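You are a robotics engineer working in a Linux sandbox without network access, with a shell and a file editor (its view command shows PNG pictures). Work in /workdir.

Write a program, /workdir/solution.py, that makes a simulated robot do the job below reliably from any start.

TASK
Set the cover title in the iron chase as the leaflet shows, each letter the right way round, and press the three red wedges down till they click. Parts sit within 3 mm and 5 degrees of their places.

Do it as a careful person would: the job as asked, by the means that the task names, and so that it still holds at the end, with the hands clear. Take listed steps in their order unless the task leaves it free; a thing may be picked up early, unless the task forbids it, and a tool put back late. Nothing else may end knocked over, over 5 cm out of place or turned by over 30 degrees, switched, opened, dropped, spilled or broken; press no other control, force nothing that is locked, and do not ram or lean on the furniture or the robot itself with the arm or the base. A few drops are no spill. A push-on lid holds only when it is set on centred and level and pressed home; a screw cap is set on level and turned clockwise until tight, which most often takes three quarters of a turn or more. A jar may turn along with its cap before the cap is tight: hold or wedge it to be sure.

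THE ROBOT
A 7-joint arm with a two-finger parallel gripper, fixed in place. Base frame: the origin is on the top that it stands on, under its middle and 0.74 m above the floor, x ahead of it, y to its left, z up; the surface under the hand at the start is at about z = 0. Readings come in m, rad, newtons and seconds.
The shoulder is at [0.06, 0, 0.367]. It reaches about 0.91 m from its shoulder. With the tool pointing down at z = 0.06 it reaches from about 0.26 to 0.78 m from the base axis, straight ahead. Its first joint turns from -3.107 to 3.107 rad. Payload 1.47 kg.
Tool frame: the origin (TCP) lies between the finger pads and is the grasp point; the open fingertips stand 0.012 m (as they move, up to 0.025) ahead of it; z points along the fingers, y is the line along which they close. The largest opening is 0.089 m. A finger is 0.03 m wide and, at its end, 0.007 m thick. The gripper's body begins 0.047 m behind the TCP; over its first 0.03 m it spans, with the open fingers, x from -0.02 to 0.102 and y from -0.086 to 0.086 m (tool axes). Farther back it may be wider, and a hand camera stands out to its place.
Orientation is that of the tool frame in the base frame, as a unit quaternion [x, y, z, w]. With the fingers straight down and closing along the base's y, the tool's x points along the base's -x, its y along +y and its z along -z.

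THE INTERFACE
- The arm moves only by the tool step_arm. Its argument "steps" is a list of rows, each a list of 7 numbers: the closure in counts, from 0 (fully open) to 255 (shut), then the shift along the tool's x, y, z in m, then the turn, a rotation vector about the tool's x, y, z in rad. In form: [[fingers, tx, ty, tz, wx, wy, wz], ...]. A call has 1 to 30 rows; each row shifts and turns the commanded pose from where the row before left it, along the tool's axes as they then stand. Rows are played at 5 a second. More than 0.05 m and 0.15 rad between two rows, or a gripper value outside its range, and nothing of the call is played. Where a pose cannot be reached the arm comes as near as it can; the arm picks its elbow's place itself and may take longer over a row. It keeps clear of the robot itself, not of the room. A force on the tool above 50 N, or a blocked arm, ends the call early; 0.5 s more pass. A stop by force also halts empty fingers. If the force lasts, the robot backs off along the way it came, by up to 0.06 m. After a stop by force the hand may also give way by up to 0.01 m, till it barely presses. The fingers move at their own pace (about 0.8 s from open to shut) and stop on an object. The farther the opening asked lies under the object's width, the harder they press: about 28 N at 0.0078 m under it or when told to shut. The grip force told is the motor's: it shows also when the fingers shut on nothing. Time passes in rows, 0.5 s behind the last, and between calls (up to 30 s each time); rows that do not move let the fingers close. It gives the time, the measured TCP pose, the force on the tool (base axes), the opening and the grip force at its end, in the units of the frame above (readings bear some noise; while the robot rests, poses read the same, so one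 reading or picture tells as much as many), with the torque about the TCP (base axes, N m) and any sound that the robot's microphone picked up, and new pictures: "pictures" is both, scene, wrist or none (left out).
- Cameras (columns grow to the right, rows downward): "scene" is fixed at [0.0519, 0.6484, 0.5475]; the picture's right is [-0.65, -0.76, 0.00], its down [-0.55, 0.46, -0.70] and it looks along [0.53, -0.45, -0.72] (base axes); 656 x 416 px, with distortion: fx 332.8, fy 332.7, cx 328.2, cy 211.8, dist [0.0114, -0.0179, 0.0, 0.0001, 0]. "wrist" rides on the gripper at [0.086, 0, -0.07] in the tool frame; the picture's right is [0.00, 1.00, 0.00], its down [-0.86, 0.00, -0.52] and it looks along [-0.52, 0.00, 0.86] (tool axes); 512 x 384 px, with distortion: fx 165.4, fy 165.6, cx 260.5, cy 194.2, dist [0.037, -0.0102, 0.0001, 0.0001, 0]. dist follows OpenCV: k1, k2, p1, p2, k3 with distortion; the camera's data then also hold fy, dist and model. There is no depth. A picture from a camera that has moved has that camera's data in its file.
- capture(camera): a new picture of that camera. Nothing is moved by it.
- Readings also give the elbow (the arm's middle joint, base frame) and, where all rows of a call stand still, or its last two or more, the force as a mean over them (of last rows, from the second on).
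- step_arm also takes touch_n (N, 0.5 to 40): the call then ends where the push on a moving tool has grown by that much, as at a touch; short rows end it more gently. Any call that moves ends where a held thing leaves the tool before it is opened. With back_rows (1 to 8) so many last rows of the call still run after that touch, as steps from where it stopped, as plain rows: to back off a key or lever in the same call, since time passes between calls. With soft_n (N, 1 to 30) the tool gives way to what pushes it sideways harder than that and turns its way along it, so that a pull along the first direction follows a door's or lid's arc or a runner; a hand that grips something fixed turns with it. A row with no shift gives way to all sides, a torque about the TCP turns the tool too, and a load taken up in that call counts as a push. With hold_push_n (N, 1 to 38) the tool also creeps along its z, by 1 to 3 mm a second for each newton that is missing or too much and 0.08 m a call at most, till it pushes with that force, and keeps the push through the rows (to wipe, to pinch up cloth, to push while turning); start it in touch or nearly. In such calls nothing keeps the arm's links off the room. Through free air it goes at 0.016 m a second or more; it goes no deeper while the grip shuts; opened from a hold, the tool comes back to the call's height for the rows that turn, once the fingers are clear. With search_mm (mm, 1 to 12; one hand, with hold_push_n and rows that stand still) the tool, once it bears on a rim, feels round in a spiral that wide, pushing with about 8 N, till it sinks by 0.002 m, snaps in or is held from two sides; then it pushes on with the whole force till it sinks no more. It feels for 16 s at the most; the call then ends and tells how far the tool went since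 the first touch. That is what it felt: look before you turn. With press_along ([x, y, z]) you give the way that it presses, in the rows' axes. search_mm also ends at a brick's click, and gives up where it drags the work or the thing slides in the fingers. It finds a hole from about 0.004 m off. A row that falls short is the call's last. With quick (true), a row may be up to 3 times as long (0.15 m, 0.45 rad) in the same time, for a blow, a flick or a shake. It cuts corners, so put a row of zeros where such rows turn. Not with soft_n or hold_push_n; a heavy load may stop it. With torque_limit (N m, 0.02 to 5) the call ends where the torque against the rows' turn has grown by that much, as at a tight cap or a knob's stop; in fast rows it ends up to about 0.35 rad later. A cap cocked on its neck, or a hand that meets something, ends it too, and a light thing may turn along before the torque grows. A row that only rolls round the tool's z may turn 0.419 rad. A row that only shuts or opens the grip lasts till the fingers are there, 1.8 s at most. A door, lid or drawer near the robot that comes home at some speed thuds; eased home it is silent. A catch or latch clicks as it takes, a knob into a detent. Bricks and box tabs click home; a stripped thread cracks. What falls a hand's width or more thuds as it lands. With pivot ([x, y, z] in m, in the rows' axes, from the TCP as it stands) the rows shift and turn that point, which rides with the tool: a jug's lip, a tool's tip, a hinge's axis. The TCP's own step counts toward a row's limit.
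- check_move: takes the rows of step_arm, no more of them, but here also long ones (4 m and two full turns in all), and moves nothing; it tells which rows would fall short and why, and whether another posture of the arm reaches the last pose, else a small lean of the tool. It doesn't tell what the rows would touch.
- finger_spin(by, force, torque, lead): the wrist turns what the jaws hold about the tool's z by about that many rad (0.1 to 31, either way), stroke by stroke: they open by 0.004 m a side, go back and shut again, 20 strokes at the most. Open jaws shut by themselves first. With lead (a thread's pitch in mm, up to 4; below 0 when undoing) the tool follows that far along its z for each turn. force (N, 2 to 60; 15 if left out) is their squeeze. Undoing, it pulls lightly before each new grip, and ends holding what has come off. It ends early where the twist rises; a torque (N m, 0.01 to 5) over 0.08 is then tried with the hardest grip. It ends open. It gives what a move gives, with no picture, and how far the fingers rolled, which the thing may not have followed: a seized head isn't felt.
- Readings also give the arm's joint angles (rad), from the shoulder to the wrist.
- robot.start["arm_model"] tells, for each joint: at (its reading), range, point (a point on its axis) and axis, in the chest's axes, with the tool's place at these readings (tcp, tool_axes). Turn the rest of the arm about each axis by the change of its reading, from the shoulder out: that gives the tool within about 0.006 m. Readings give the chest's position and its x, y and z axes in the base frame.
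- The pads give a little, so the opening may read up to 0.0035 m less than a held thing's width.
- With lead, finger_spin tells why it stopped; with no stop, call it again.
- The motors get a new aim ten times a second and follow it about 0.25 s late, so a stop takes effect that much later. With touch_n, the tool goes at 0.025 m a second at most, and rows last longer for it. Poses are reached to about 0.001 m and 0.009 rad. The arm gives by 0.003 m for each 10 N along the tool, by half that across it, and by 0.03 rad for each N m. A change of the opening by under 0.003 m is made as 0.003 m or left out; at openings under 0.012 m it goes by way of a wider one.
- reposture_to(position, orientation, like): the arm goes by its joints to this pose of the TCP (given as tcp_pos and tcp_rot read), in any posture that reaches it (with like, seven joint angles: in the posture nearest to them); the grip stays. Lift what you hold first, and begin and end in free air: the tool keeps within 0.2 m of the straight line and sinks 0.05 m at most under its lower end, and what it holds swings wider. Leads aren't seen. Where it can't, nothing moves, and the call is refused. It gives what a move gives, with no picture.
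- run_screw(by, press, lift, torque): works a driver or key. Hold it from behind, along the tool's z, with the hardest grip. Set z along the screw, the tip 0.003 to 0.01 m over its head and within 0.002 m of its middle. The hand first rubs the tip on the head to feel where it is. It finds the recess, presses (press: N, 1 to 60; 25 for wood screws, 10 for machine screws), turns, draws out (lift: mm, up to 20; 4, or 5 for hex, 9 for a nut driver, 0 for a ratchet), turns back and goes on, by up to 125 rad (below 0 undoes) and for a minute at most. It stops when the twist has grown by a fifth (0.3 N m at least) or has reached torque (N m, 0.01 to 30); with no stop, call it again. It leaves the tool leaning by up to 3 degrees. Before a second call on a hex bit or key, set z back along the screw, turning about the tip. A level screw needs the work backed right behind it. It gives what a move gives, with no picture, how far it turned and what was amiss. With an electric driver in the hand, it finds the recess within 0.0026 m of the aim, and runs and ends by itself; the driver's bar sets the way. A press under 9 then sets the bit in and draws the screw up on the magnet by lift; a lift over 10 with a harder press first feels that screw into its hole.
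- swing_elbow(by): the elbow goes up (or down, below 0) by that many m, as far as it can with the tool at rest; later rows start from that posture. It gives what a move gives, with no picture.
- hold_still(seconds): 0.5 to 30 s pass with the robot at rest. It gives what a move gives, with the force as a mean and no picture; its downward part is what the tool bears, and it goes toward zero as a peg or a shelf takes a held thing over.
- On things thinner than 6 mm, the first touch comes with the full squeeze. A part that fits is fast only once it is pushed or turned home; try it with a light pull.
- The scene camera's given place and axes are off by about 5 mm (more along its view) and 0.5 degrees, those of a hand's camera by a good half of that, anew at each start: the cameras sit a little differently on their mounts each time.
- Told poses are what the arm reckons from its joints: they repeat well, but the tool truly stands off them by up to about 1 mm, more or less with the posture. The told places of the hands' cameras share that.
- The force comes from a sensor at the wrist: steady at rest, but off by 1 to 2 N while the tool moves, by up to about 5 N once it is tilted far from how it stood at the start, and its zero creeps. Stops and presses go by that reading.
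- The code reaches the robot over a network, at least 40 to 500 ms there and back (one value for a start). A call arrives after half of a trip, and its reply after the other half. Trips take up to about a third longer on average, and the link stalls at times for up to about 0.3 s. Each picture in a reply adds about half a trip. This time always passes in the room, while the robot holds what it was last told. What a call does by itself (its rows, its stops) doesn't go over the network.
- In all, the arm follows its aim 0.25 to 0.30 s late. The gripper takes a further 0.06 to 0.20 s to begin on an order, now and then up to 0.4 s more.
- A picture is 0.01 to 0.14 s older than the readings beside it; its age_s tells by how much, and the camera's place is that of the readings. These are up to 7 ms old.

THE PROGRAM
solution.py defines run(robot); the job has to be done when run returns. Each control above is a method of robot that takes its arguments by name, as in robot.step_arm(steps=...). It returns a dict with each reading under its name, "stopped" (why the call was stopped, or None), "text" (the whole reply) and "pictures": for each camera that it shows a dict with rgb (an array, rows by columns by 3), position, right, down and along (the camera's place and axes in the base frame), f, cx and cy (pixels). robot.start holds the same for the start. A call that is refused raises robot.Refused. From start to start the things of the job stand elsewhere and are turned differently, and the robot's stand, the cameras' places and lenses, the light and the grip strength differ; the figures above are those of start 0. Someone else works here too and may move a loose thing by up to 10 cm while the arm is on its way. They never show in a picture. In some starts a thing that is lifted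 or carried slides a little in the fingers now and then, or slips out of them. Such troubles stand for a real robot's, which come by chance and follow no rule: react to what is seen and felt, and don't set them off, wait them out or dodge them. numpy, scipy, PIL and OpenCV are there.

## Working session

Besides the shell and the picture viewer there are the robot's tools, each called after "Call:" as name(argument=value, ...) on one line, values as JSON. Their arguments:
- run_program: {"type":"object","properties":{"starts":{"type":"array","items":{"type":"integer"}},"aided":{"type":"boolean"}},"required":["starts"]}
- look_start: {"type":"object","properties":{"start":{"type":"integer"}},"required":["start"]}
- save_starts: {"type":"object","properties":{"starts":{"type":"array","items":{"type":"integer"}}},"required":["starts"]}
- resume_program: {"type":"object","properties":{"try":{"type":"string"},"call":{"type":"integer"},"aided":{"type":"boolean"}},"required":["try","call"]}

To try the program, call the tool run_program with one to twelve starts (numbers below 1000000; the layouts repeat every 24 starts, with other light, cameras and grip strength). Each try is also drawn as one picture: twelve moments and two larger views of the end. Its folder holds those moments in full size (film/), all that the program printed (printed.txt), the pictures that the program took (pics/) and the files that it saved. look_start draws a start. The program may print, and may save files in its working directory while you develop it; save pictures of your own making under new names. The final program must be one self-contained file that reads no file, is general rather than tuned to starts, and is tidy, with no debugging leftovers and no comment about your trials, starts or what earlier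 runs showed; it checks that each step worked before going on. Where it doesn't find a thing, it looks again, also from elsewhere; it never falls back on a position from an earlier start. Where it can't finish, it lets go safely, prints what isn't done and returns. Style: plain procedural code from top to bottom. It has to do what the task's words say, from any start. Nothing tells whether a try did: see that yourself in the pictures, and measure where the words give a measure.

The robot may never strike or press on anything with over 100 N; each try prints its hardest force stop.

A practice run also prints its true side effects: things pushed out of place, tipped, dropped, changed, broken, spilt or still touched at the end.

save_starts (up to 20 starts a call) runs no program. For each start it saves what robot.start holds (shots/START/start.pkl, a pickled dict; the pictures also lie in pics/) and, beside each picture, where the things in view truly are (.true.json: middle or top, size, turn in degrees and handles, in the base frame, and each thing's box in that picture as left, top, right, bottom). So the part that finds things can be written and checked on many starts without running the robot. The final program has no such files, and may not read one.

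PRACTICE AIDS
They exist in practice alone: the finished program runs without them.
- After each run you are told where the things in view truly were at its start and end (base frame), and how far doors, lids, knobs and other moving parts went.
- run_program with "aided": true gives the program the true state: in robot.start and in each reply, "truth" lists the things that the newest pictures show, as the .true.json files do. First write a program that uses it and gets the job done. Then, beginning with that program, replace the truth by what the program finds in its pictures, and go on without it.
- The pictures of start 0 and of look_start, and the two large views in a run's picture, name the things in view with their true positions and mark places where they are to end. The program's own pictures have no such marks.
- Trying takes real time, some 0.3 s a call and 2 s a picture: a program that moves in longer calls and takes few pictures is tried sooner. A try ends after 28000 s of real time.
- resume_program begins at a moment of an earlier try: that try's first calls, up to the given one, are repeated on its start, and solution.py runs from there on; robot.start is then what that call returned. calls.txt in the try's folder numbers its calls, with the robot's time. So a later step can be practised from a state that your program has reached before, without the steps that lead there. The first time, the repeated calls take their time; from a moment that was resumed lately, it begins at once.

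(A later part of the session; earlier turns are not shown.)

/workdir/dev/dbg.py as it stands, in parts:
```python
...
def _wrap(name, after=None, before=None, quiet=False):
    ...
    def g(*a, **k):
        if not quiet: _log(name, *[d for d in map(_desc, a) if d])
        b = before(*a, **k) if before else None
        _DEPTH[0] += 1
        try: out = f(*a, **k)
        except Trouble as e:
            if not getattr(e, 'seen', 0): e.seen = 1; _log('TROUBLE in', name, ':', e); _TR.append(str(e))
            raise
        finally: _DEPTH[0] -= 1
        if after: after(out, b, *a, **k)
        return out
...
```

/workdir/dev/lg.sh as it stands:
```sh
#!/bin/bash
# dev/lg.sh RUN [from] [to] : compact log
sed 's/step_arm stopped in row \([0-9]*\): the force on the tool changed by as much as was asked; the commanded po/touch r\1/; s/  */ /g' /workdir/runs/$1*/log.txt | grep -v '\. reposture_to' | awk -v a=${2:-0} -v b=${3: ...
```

```bash
cd /workdir; for d in runs/042_*; do b=$(basename $d); echo "== $b"; sh dev/lg.sh $b | grep -E "DROP|TROUBLE|survey_again| slide |check_form|scan_chase.*found \[|set_down" | grep -v "on purpose" | sed 's/TROUBLE in/T/; s/\[ *[-0-9. ]*\] / /; s/ m0\.[0-9]* r-*0\.[0-9]*//' | cut -d' ' -f2,4- | cut -c1-95; done | head -120
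```

```text
== 042_start216
199 DROP [G  up[-0.1 -0.3 1.0]] 
321 DROP [thin strip ] 
479 DROP [A ] over chase
577 DROP [I  up[-0.2 -0.0 1.0]] over chase
774 DROP [side bar  up[-0.1 0.1 1.0]] 
808 check_form
== 042_start217
97 DROP [N  up[ 0.1 -0.1 1.0]] over chase
173 DROP [D  up[0.4 0.0 0.9]] over chase
660 check_form
730 DROP [long wedge  up[-0.4 -0.2 0.9]] over chase
== 042_start218
143 DROP [D ] 
278 T refresh : a flower block is not where it was
297 DROP [* ] 
646 check_form
== 042_start219
63 DROP [long bar  up[ 0.2 -0.2 1.0]] over chase
86 T look_at_slot : the long bar does not show in its place
148 DROP [E  up[ 0.1 -0.2 1.0]] over chase
232 DROP [A  up[0.0 0.2 1.0]] 
428 DROP [R  up[0.4 0.1 0.9]] 
454 T travel : the held thing left the tool; the commanded pose is now the measured one
616 DROP [D ] over chase
630 T pick : there is no way to grip the letter D
764 check_form
893 DROP [long wedge  up[-0.2 -0.3 0.9]] over chase
== 042_start222
284 DROP [R ] 
358 T travel : the held thing left the tool; the commanded pose is now the measured one
462 DROP [long bar  up[-0.2 0.1 1.0]] 
539 DROP [side bar  up[-0.2 0.2 1.0]] over chase
548 scan_chase for ['side bar'] 44s found [side bar ]
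575 check_form
630 DROP [long wedge ] 
671 survey_again
== 042_start223
143 DROP [E  up[-0.1 -0.1 1.0]] over chase
358 DROP [thin strip  up[-0.2 0.1 1.0]] 
367 scan_chase for ['thin strip'] 37s found [thin strip  up[ 0.0 1.0 -0.1]]
386 T refresh : the thin strip is not where it was
597 T refresh : the letter D is not where it was
698 check_form
747 DROP [long wedge ] 
== 042_start224
151 DROP [R  up[-0.3 0.1 0.9]] 
555 check_form
== 042_start226
62 T take : stopped in row 7: the held thing left the tool; the commanded pose is now the measu
144 DROP [D ] 
329 DROP [* ] 
338 scan_chase for ['N'] 3s found [N ]
391 T travel : the held thing left the tool; the commanded pose is now the measured one
451 T travel : the held thing left the tool; the commanded pose is now the measured one
627 T take : stopped in row 8: the held thing left the tool; the commanded pose is now the meas
685 check_form
701 T take : stopped in row 6: the held thing left the tool; the commanded pose is now the meas
```

```bash
cd /workdir && sh dev/lg.sh 042_start219 63 112 | cut -c1-170; echo; sh dev/lg.sh 042_start226 329 345 | cut -c1-190; echo; sh dev/lg.sh 042_start223 358 420 | cut -c1-150 | grep -v "chase \["
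```

```text
 63 145.6 DROP [long bar [321.7 315.7 79.9] up[ 0.2 -0.2 1.0] m0.74 r0.00] over chase
 65 149.3 TROUBLE in set_in : let fall on purpose
 65 149.3 recover
 65 149.3 free_hand
 66 149.3 . hold_still [0.84, 0.44, 0.04, 2.15, -0.0, 0.86, -0.78]
 66 150.5 forget [long bar [320.9 317.2 79.4] up[ 0.2 -0.2 1.0] m0.74 r0.00]
 66 150.5 look_round
 72 161.4 chase [ 0.1 -0.1 0.0] [ 0.0 0.0 -0.0] match 0.75
 72 161.4 form (0)
 72 161.4 scan for ['long bar', 'long bar'] found [long bar [316.2 314.1 18.1] m0.82 r0.00]
 72 161.4 advance <long bar>
 72 161.4 push [long bar [316.2 314.1 18.1] m0.82 r0.00]
 76 170.2 ! touch r12 [ 0.0 -0.7 -0.1]
 77 176.7 pushed to [ -0.4 -20.0 0.1] force [ 0.7 -0.0 -0.1]
 79 180.2 chase [ 0.1 0.3 -0.0] [ 0.0 -0.0 -0.1] match 0.80
 79 180.2 form lo[ 0.4 -20.2 5.9] (1)
 79 180.2 -> miss [ 0.4 -20.2 -0.1] 5.9 deg things 23
 79 180.2 advance <long bar>
 79 180.2 push [long bar [316.3 319.4 17.9] m0.82 r0.00]
 83 188.8 ! touch r22 [-1.2 0.2 0.0]
 84 197.5 pushed to [ 0.4 7.0 -0.1] force [-0.2 -1.2 0.0]
 86 200.3 chase [-0.2 -0.4 0.0] [-0.0 0.0 0.3] match 0.73
 86 200.3 form (0)
 86 200.3 TROUBLE in look_at_slot : the long bar does not show in its place
 86 200.3 recover
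 86 200.3 free_hand
 87 200.3 . hold_still [0.98, 0.28, 0.02, 2.58, -0.03, 0.29, 1.02]
 87 201.7 look_round
 93 213.2 chase [ 0.1 0.3 -0.0] [ 0.0 0.0 -0.1] match 0.72
 93 213.2 form (0)
 93 213.2 advance <N>
 93 213.2 inspect [N [346.6 469.3 17.6] m0.65 r0.82]
 95 216.6 refresh [-0.5 0.1 -0.2] [ 0.0 -0.0 -0.3]
 95 216.6 set_in [N [346.6 468.8 17.4] m0.65 r0.86] <N>
 98 223.1 refresh [-0.1 -0.2 0.2] [-0.0 0.0 -0.2]
 101 231.5 took: opening 30.0 width 30.0 q [ 1.0 0.6 0.0 1.9 -0.0 0.6 -0.7]
 103 233.9 in hand [-0.1 -0.0 -1.0] [ 0.2 0.2 -0.1]
 103 233.9 chase [ 0.0 -0.4 0.0] [-0.0 -0.0 -0.2] match 0.74
 104 233.9 ! touch r19 [-0.4 0.1 0.5]
 104 238.6 lowered: off [-0.2 0.6 1.1] [-0.0 0.3 -0.3] q [ 1.0 0.5 0.0 2.3 -0.0 0.3 -0.6]
 105 238.6 ! touch r9s [ 0.5 -0.4 0.0]
 108 245.8 push [N [302.3 372.9 20.5] m0.65 r0.84]

 329 722.5 DROP [* [285.7 154.9 69.7] m0.61 r0.93] 
 331 725.6 TROUBLE in set_in : let fall on purpose
 331 725.6 recover
 331 725.6 free_hand
 332 725.6 . hold_still [0.56, -0.01, 0.03, 2.91, 0.22, 0.3, -0.32]
 332 726.7 forget [* [285.8 155.0 69.7] m0.61 r0.93]
 332 726.7 look_round
 338 738.2 chase [0.2 0.2 0.0] [0.0 0.0 0.2] match 0.77
 338 738.2 form lo[ 0.9 -0.1 0.1] NUNSEEN E[-1.0 0.2 1.7] D[-1.3 0.0 0.8] R[-0.7 -0.0 0.1] A[-0.1 0.7 0.5] G[0.9 0.4 0.0] th[0.0 0.6 0.1] (8)
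 338 738.2 scan for ['*', '*'] found [* [228.1 120.0 13.1] up[-1.0 -0.0 0.0] m0.69 r0.68]
 338 738.2 forget [N [320.4 328.2 20.5] m0.67 r0.85]
 338 738.2 scan_chase for ['N'] 3s found [N [320.1 330.2 20.5] m0.61 r0.40]
 338 738.2 advance <*>
 338 738.2 inspect [* [331.6 525.7 17.5] m0.63 r0.91]
 340 748.9 refresh [-0.1 0.6 -0.0] [0.0 0.0 0.6]
 340 748.9 set_in [* [331.1 525.5 17.5] m0.63 r0.72] <*>
 343 755.3 refresh [-0.1 -0.2 0.1] [-0.0 0.0 -0.2]

 358 965.9 DROP [thin strip [325.4 159.7 79.0] up[-0.2 0.1 1.0] m0.83 r0.00] 
 360 969.6 TROUBLE in set_in : let fall on purpose
 360 969.6 recover
 360 969.6 free_hand
 361 969.6 . hold_still [0.48, 0.12, 0.08, 2.66, -0.14, 0.53, -0.72]
 361 971.1 forget [thin strip [325.9 159.7 79.3] up[-0.2 0.1 1.0] m0.83 r0.00]
 361 971.1 look_round
 367 984.5 form lo[ 0.6 -0.8 0.7] E[-0.7 0.5 2.0] D[-0.2 -0.2 1.8] R[ 0.1 -0.1 1.8] A[-0.1 0.3 0.6] (5)
 367 984.5 scan for ['thin strip'] found
 367 984.5 scan_chase for ['thin strip'] 37s found [thin strip [293.8 156.1 24.5] up[ 0.0 1.0 -0.1] m0.87 r0.00]
 367 984.5 advance <thin strip>
 367 984.5 inspect [thin strip [293.8 156.1 24.5] up[ 0.0 1.0 -0.1] m0.87 r0.00]
 371 1021.7 refresh [0.0 0.3 0.2] [ 0.2 -0.1 0.4]
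 371 1021.7 stage [thin strip [293.9 156.3 24.8] up[ 0.0 1.0 -0.1] m0.87 r0.00] <thin strip>
 374 1030.4 refresh [ 0.2 -0.0 0.0] [-0.5 0.0 -0.4]
 377 1041.0 took: opening 18.4 width 18.0 q [ 0.9 0.2 0.1 2.5 -0.5 0.9 -0.6]
 377 1041.0 put_down
 380 1047.7 in hand [-5.8 -0.4 -0.5] [-0.3 -5.1 0.0]
 381 1047.7 ! touch r24 [-0.5 0.9 1.2]
 381 1053.8 lowered: off [0.5 1.1 0.6] [-0.1 -0.1 0.0] q [ 0.5 0.7 0.1 1.9 1.0 1.2 -2.6]
 384 1060.8 advance <thin strip>
 384 1060.8 inspect [thin strip [337.4 420.0 70.3] up[ 1.0 -0.0 -0.0] m0.87 r0.00]
 386 1065.6 forget [thin strip [337.4 420.0 70.3] up[ 1.0 -0.0 -0.0] m0.87 r0.00]
 386 1065.6 TROUBLE in refresh : the thin strip is not where it was
 386 1065.6 recover
 386 1065.6 free_hand
 387 1065.6 . hold_still [0.83, 0.23, -0.01, 2.09, 0.01, 0.82, -1.58]
 387 1067.4 look_round
 393 1078.8 scan for ['thin strip'] found [thin strip [288.8 468.7 10.0] up[0.0 1.0 0.0] m0.86 r0.00]
 393 1078.8 advance <thin strip>
 393 1078.8 inspect [thin strip [288.8 468.7 10.0] up[0.0 1.0 0.0] m0.86 r0.00]
 395 1082.6 refresh [-0.5 -0.1 -0.1] [ 0.0 -0.1 -0.0]
 395 1082.6 stage [thin strip [288.5 469.1 10.0] up[-0.0 1.0 0.0] m0.86 r0.00] <thin strip>
 399 1090.6 refresh [ 0.2 0.0 -0.1] [-0.0 0.1 0.0]
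 402 1101.0 took: opening 18.1 width 18.0 q [ 1.5 1.0 -0.1 1.4 -0.7 1.5 2.5]
 402 1101.0 put_down
 404 1106.7 in hand [0.2 0.0 0.2] [-0.1 0.1 0.1]
 406 1114.0 ! touch r7s [-0.6 0.4 1.2]
 406 1116.5 lowered: off [ 0.2 -0.1 0.2] [-0.2 -0.0 0.2] q [0.8 0.9 0.1 1.5 0.3 1.2 0.5]
 409 1124.4 advance <thin strip>
 409 1124.4 inspect [thin strip [334.6 423.2 70.3] up[-1.0 0.0 -0.0] m0.86 r0.00]
 411 1128.5 refresh [-0.0 -0.6 0.2] [-0.8 0.0 0.0]
 411 1128.5 stage [thin strip [334.1 422.9 70.3] up[-1.0 0.0 -0.0] m0.86 r0.00] <thin strip>
 414 1136.1 refresh [-0.1 0.1 0.1] [0.4 0.0 0.0]
 417 1145.6 took: opening 8.0 width 8.0 q [ 1.1 0.7 0.0 1.5 -0.3 1.4 -0.5]
 417 1145.6 put_down
 419 1152.1 in hand [-0.2 0.2 -0.4] [-0.1 0.8 0.3]
 420 1152.1 ! touch r29 [-0.7 0.6 2.3]
 420 1159.3 lowered: off [ 0.7 -0.3 -0.9] [-0.1 -0.2 -0.1] q [ 1.5 1.3 -0.1 1.1 -0.6 1.6 2.6]
```

```bash
cd /workdir; ls; wc -l src/*.py
```

```text
dev
pics
runs
shots
solution.py
src
start0
tmp
    93 src/00_head.py
    86 src/10_geometry.py
   279 src/20_arm.py
   122 src/25_shapes.py
   205 src/30_sight.py
   330 src/35_find.py
   246 src/40_look.py
   360 src/45_grips.py
   267 src/50_hand.py
   154 src/60_run.py
  2142 total
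```

```bash
cd /workdir; cat src/60_run.py
```

```text
# ---------------------------------------------------------------- the job

def begin(robot):
    start, arm = robot.start, robot.start["arm_model"]
    axis = np.array(arm["axis"])
    model = Record(chest=np.array(start["chest position"]), axis=axis / np.linalg.norm(axis, axis=1)[:, None],
                   point=np.array(arm["point"]), at=np.array(arm["at"]), limits=np.array(arm["range"]).T,
                   tool=pose(arm["tcp"], Rotation.from_matrix(np.array(arm["tool_axes"]).T).as_matrix()))
    return Record(robot=robot, model=model, reply=start, tool=tool_pose(start), aim=tool_pose(start), opening=WIDE,
                  mount=np.eye(4), mat=None, leaflet=None, tint=None, chase=None, things=[], slots=lay_out(),
                  held=None, hold=None, doubt=None, clicks=0, misses=0)


def is_set(job, slot):
    thing = part_in(job, slot)
    return thing is not None and lines_up(job, thing, slot) and push_due(job, thing, slot) is None


def loose_part(job, slot):
    """The handiest loose part of the slot's kind; if none turns up, a block that lies so that it can't be read."""
    parts = [thing for thing in job.things if thing.kind == slot.kind and not is_placed(job, thing)]
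    if not parts and slot.kind in LETTERS and slot.tries > 3:
        parts = [thing for thing in job.things if is_unread(job, thing)]
    return min(parts, default=None,
               key=lambda thing: (is_unread(job, thing), turns_to_go(thing), distance(thing.frame, job.chase)))


def advance(job, slot):
    """Take the next step towards filling the slot."""
    identify_all(job)
    thing = part_in(job, slot)
    if thing is not None and stray_part(job) is None:
        bring_home(job, thing, slot, push_due(job, thing, slot))
        look_at_slot(job, slot)
        return
    thing = stray_part(job) or loose_part(job, slot)
    if thing is None:
        survey_again(job)
        return
    views = inspect(job, thing)
    if job.misses >= 2:
        job.misses = 0
        slide(job, thing, way_into_the_open(job, thing))
        look_round(job, thing.frame[:3, 3])
    elif thing.kind != slot.kind or part_in(job, slot) is not None:
        stage(job, thing, views, None)
    elif setting_grip(job, thing, slot) is None:
        stage(job, thing, views, slot)
    else:
        clicks = job.clicks
        set_in(job, thing, views, slot)
        slot.clicked = job.clicks > clicks
        for way in slot.pushes:
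            if way_to_go(job, thing, slot, way) > 0.003:
                bring_home(job, thing, slot, way)
        look_at_slot(job, slot)


def free_hand(job, anywhere):
    """After trouble: put down what is still held, and note where a lost part may lie."""
    take_reply(job, job.robot.hold_still(seconds=0.5), job.aim)
    if job.held is not None and job.reply["opening"] < 0.003:
        job.doubt = job.held.frame[:3, 3]
        forget(job, job.held)
        job.held = None
    rise(job)
    if job.held is not None:
        level = turn(tilt_of(job.held.kind, job.held.frame)) @ job.held.frame[:3, :3]
        place = None if anywhere else putting_place(job, job.held, job.hold, level)
        if place is not None:
            travel(job, place.hover)
        set_down_here(job)


def recover(job):
    """Free the hand and look at the place where something went wrong."""
    for attempt in range(5):
        try:
            free_hand(job, anywhere=attempt > 2)
            if job.doubt is not None:
                look_round(job, job.doubt)
            break
        except Trouble:
            continue
    job.doubt = None
    if job.held is not None:
        raise Trouble("the hand can't be freed")


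def set_form(job):
    """Fill the slots in their order, look the form over, and only then put the wedges in and press them."""
    looks_left = 4
    while True:
        slot = next((slot for slot in job.slots if not is_set(job, slot)), None)
        wedge = next((one for one in job.slots if one.kind in WEDGES and not one.clicked and one.presses < 3), None)
        due = slot or wedge
        if due is None:
            return
        due.tries += 1
        if due.tries > 24:
            raise Trouble(f"{name_of(due.kind)} could not be got into its place")
        job.doubt = None
        try:
            if due.kind in WEDGES and looks_left:
                looks_left -= 1
                check_form(job)
                looks_left = 0
            elif slot:
                advance(job, slot)
            else:
                press(job, part_in(job, wedge), wedge)
        except Trouble:
            recover(job)


def faults(job):
    """What is not as the leaflet shows it, by a last look at the chase."""
    shown = [slot for slot, good in read_form(job, look_at_form(job)) if good]
    for slot in job.slots:
        thing = part_in(job, slot)
        if thing is None or not any(slot is one for one in shown):
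            yield f"{name_of(slot.kind)} is not seen in its place"
            continue
        miss, angle = np.linalg.norm(miss_of(job, thing, slot), axis=1)
        if miss > 0.003 or angle > np.radians(5):
            yield f"{name_of(slot.kind)} is {miss / MM:.1f} mm and {np.degrees(angle):.0f} degrees off"
        if slot.kind in WEDGES and not slot.clicked:
            yield f"{name_of(slot.kind)} has not clicked"


def withdraw(job):
    """End with the hand empty and well above the bench."""
    if job.held is not None:
        set_down_here(job)
    rise(job)
    travel(job, viewpoint(job, job.mat[:3, 3], 0.32, 0.05), WIDE)


def run(robot):
    job = begin(robot)
    try:
        survey(job)
        set_form(job)
    except (Trouble, robot.Refused) as trouble:
        print(f"Stopped: {trouble}.")
    try:
        withdraw(job)
        undone = list(faults(job)) if job.chase is not None else ["no part is set"]
        print(f"Not done: {'; '.join(undone)}." if undone else "The title is set and the wedges have clicked.")
        withdraw(job)
    except (Trouble, robot.Refused) as trouble:
        print(f"The result could not be checked: {trouble}.")
```

```bash
cd /workdir; cat src/50_hand.py
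```

```text
# ---------------------------------------------------------------- handling the parts

def name_of(kind):
    return "a flower block" if kind == "*" else f"the letter {kind}" if kind in LETTERS else f"the {kind}"


def refresh(job, views, thing):
    """Measure a part anew in the pictures; it has to show in the last of them."""
    found = seek_again(job, views, thing, 0.03 if thing.kind in BARS else 0.008)
    if found and thing.kind in LETTERS and found.frame[2, 2] > 0.85:
        readings = [(legibility(views, kind, found.frame @ flat(0, 0, 0, yaw))[0], kind, yaw)
                    for kind in LETTERS for yaw in (0, np.pi)]
        read, kind, yaw = max(readings)
        if read > found.read + 0.02:
            found = appraise(job, views, kind, found.frame @ flat(0, 0, 0, yaw), others_than(job, thing))
    if not found or not appraise(job, views[-1:], found.kind, found.frame, others_than(job, thing)).real:
        job.doubt = thing.frame[:3, 3]
        forget(job, thing)
        raise Trouble(f"{name_of(thing.kind)} is not where it was")
    kind, thing.kind, thing.frame, thing.read = thing.kind, found.kind, found.frame, found.read
    if kind != found.kind:
        raise Trouble(f"{name_of(kind)} was misread")


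def inspect(job, thing):
    """Look at a part and its neighbours from above; at a tilted one also from the side."""
    top = np.r_[thing.frame[:2, 3], carry(thing.frame, hull_of(thing.kind))[:, 2].max()]
    height = top[2] + (0.15 if thing.kind in BARS else 0.12)
    aslant = [] if lies_flat(job, thing.kind, thing.frame) else [(top, height, -0.01)]
    views = look(job, aslant + [(top, height, 0.085)])
    if not views:
        raise Trouble(f"{name_of(thing.kind)} can't be looked at")
    if distance(thing.frame, job.chase) < 0.14:
        follow_chase(job, views)
    refresh(job, views, thing)
    review(job, views, top, (0.3, 0.3), left_out=thing)
    return views


def check_hold(job):
    """Raise if the part is no longer between the fingers."""
    width = np.abs(job.hold[:3, 1]) @ size_of(job.held.kind)
    if not width - 0.0045 < job.reply["opening"] < width + 0.0022:
        raise Trouble(f"{name_of(job.held.kind)} is not in the grip as it should be")


def pick(job, thing, views, choose):
    """Take the part with the grip that choose() gives, after a last look from over it."""
    grip = choose()
    job.misses += 1
    for _ in range(3):
        if grip is None:
            break
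        travel(job, grip.hover, grip.opening, picture=True)
        views = views[:2] + [view_of(job, job.reply)]
        refresh(job, views, thing)
        again = way_in(job, thing, grip.hold)
        if again and distance(again.hover, grip.hover) < 0.008:
            vars(grip).update(vars(again))
            take(job, thing, grip)
            job.misses = 0
            return grip
        grip = choose()
    raise Trouble(f"there is no way to grip {name_of(thing.kind)}")


def take(job, thing, grip):
    job.doubt = thing.frame[:3, 3]
    legs = [leg(piece.goal, grip.opening, 0.005, rest=0) for piece in grip.back[1::-1]] + [leg(grip.tool, step=0.003)]
    if move(job, legs, touch=5):
        move(job, grip.back)
        raise Trouble(f"the fingers met something beside {name_of(thing.kind)}")
    set_fingers(job, 0.0)
    job.held, job.hold = thing, squared(inverse(thing.frame) @ job.tool)
    try:
        check_hold(job)
    except Trouble:
        job.held = None
        set_fingers(job, max(grip.opening, job.reply["opening"] + 0.008))
        move(job, grip.back)
        raise
    move(job, grip.back)
    check_hold(job)


def held_prior(tool, expected):
    """A part may slide and swivel between the pads, but hardly across them."""
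    axes = block_diag(tool[:3, :3], tool[:3, :3])
    firmness = axes @ np.diag([1e6, 1e7, 1e6, 4e3, 2e3, 4e3]) @ axes.T
    return lambda frame: (np.r_[(expected - frame)[:3, 3], turn_vector(expected[:3, :3] @ frame[:3, :3].T)], firmness)


def measure_hold(job, view):
    """See how the part sits in the fingers; if it is not where it was gripped, it has slid."""
    if job.held.kind in WEDGES:  # one view tells too little of so plain a shape, and its taper forgives much
        return
    tool, form = job.tool, form_of(job.held.kind, 0.002)

    def fitted(guess):
        frame = fit([view], form, guess, held_prior(tool, guess), spreads=(1.5, 1.0, 0.7, 0.5))
        return support([view], form, frame)[0], frame

    match, frame = fitted(job.held.frame)
    if match < 0.7:
        pad = pose(tip_length(job.reply["opening"]) * UP - 0.006 * UP)
        guesses = [tool @ pad @ pose((x, 0, z), turn((0, swivel, 0))) @ inverse(pad) @ inverse(job.hold)
                   for x, z, swivel in product(np.arange(-0.009, 0.0091, 0.003), np.arange(-0.003, 0.0091, 0.003),
                                               np.arange(-0.3, 0.31, 0.1))]
        others = [fitted(guess) for _, guess in search([view], form, np.array(guesses), 0, MM)[:4]]
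        frame = max((match + 0.06, frame), *others, key=lambda result: result[0])[1]
    job.held.frame, job.hold = frame, inverse(frame) @ tool


def lower(job, goal):
    """Bring the held part down till it bears, and tell how far above the goal that is."""
    over = shifted(goal, min(0.026, job.aim[2, 3] - goal[2, 3]) * UP)
    move(job, [leg(over, step=0.005), leg(shifted(goal, 0.003 * UP), step=0.003, rest=0),
               leg(shifted(goal, -0.003 * UP), step=0.0008, rest=0)], touch=3.5)
    check_hold(job)
    return job.tool[2, 3] - goal[2, 3]


def let_go(job, opening):
    thing, job.held = job.held, None
    thing.examined = False
    thing.frame = settled(job, thing.kind, thing.frame)
    set_fingers(job, opening)


def put_down(job, place):
    """Put the held part on the mat, at the place that was planned for it."""
    frame = place.tool @ inverse(place.hold)
    travel(job, place.hover, picture=True)
    check_hold(job)
    measure_hold(job, view_of(job, job.reply))
    put = Record(kind=job.held.kind, frame=frame)
    place = way_in(supposing(job, job.held, put), put, job.hold) or place
    job.doubt = frame[:3, 3]
    if lower(job, place.tool) > 0.008:
        raise Trouble(f"{name_of(put.kind)} met something on the way down")
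    move(job, [leg(shifted(job.aim, 0.0012 * UP), step=0.0006, rest=2)])  # let go under load, a part may spring over
    job.held.read = 0.0
    let_go(job, place.opening)
    move(job, place.back)


def stage(job, thing, views, slot):
    """Move a part to a free spot, turning it nearer to upright on the way."""
    put_down(job, pick(job, thing, views, lambda: staging_grip(job, thing, slot)).put)


def set_in(job, thing, views, slot):
    """Carry a part to its slot and set it down there."""
    same = pose(axes=pick(job, thing, views, lambda: setting_grip(job, thing, slot)).same)
    thing.frame, job.hold = thing.frame @ same, inverse(same) @ job.hold
    for _ in range(3):
        travel(job, hover_over(job.chase @ slot.entry @ job.hold, load_of(job)), picture=True)
        check_hold(job)
        view = view_of(job, job.reply)
        measure_hold(job, view)
        follow_chase(job, [view])
        goal = job.chase @ slot.entry @ job.hold
        if distance(goal, job.aim) > 0.008:
            continue
        job.doubt, slot.begun = goal[:3, 3], True
        for one, following in zip(job.slots, job.slots[1:]):
            one.hemmed = following.begun and one.kind not in WEDGES
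        if lower(job, goal) < (0.008 if slot.kind in WEDGES else 0.0035):
            if slot.snug:
                ahead = job.chase[:3, :3] @ LEFTWARDS
                move(job, [leg(shifted(job.aim, 0.0025 * ahead), step=0.001, rest=0),
                           leg(shifted(job.aim, 0.006 * ahead), step=0.0006)], touch=2.2)
                move(job, [leg(shifted(job.aim, -0.001 * ahead), step=0.0005)])
            let_go(job, max(size_of(thing.kind)[slot.across] + 0.003, 0.0125))
            rise(job)
            return
        rise(job)
    raise Trouble(f"{name_of(thing.kind)} does not go into its place")


def push(job, thing, way, opening, start, end):
    """Push a part along with the edges of the fingers, till it is stopped."""
    travel(job, hover_over(start), opening)
    job.doubt = start[:3, 3]
    if move(job, [leg(shifted(start, 0.018 * UP), step=0.005), leg(start, step=0.003)], touch=4):
        raise Trouble(f"the fingers met something behind {name_of(thing.kind)}")
    ahead = job.chase[:3, :3] @ way
    near = shifted(end, -min(0.0045, distance(start, end)) * ahead)
    move(job, [leg(near, step=0.002, rest=0), leg(end, step=0.0006)], touch=2.5)
    face = job.tool[:3, 3] @ ahead + FINGER_WIDTH / 2
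    thing.frame = shifted(thing.frame, max(0, face - (carry(thing.frame, hull_of(thing.kind)) @ ahead).min()) * ahead)
    clear = shifted(job.aim, -min(0.004, distance(start, job.aim)) * ahead)
    move(job, [leg(clear, step=0.001, rest=2), leg(hover_over(clear), step=0.008)])


def slide(job, thing, way, angle=0.0):
    """Turn a part and shift it, with the shut fingers on top of it."""
    job.doubt, start = thing.frame[:3, 3], sliding_pose(job, thing, way, angle)
    if start is None:
        raise Trouble(f"there is no room to slide {name_of(thing.kind)}")
    travel(job, shifted(start, 0.04 * UP), 0.0)
    met = move(job, [leg(shifted(start, 0.01 * UP), step=0.005), leg(shifted(start, -0.004 * UP), step=0.001)], touch=3)
    if not met or job.tool[2, 3] > start[2, 3] + 0.006:
        raise Trouble(f"the fingers did not land on {name_of(thing.kind)}")
    hold, turned = inverse(job.tool) @ thing.frame, turned_about(job.aim, thing.frame[:3, 3], angle)
    move(job, [leg(job.aim, rest=4), leg(turned, rest=0), leg(shifted(turned, way), step=0.003)], touch=15, bear=4)
    thing.frame, thing.examined = settled(job, thing.kind, job.tool @ hold), False
    move(job, [leg(shifted(job.aim, 0.004 * UP), step=0.001), leg(shifted(job.aim, 0.04 * UP), step=0.008)])


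def bring_home(job, thing, slot, way):
    """Push a part that way into its slot; slide it there if it is out of line or there is no room behind it."""
    poses = lines_up(job, thing, slot) and push_poses(job, thing, slot, way)
    if poses:
        push(job, thing, way, *poses)
    else:
        shift, spin = miss_of(job, thing, slot)
        slide(job, thing, job.chase[:3, :3] @ (shift * (-1, -1, 0)), np.clip(-spin[2], -1, 1))


def look_at_slot(job, slot):
    """See that the part stands in its slot, and where its neighbours are."""
    job.doubt = (job.chase @ slot.place)[:3, 3]
    views = look(job, [(job.doubt, 0.15, 0.075)])
    if not views or not any(good for one, good in read_form(job, views) if one is slot):
        raise Trouble(f"{name_of(slot.kind)} does not show in its place")


def check_form(job):
    """See that all the parts set so far still stand in their slots."""
    for slot, good in read_form(job, look_at_form(job)):
        if not good:
            job.doubt = (job.chase @ slot.place)[:3, 3]
            raise Trouble(f"{name_of(slot.kind)} does not show in its place")


def set_down_here(job):
    """Lower whatever the hand holds till it bears, and let go of it."""
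    job.doubt = job.held.frame[:3, 3]
    forget(job, job.held)
    tips = carry(job.aim, hand_points(round(job.reply["opening"], 3))[0])
    move(job, [leg(shifted(job.aim, -tips[:, 2].min() * UP), step=0.002)], touch=3)
    job.held = None
    set_fingers(job, job.reply["opening"] + 0.01)
    rise(job)


def press(job, thing, slot):
    """Press a wedge down with the shut fingers till it clicks."""
    top = carry(thing.frame, size_of(thing.kind) / 2 * UP)
    headings = yaw_of((job.chase @ slot.place)[:3, 0]) + np.array([0, np.pi, np.pi / 2, -np.pi / 2])
    tools = [pose(top + tip_length(0) * UP, tool_axes(heading)) for heading in headings]
    tools = [tool for tool in tools if clearance(job, tool, 0) > 2 * MM]
    tool = next((tool for tool in tools if posture(job.model, tool) is not None), None)
    if tool is None:
        raise Trouble(f"{name_of(thing.kind)} can't be reached")
    travel(job, hover_over(tool), 0.0)
    job.doubt, clicks = top, job.clicks
    move(job, [leg(shifted(tool, 0.008 * UP), step=0.005), leg(shifted(tool, -0.002 * UP), step=0.001)], touch=3)
    slot.presses += 1
    for _ in range(20):
        if job.clicks == clicks and job.reply["contact_force"][2] < 41:
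            move(job, [leg(shifted(job.aim, -0.0012 * UP), step=0.0006)])
    slot.clicked = job.clicks > clicks
    move(job, [leg(hover_over(tool), step=0.005)])
```

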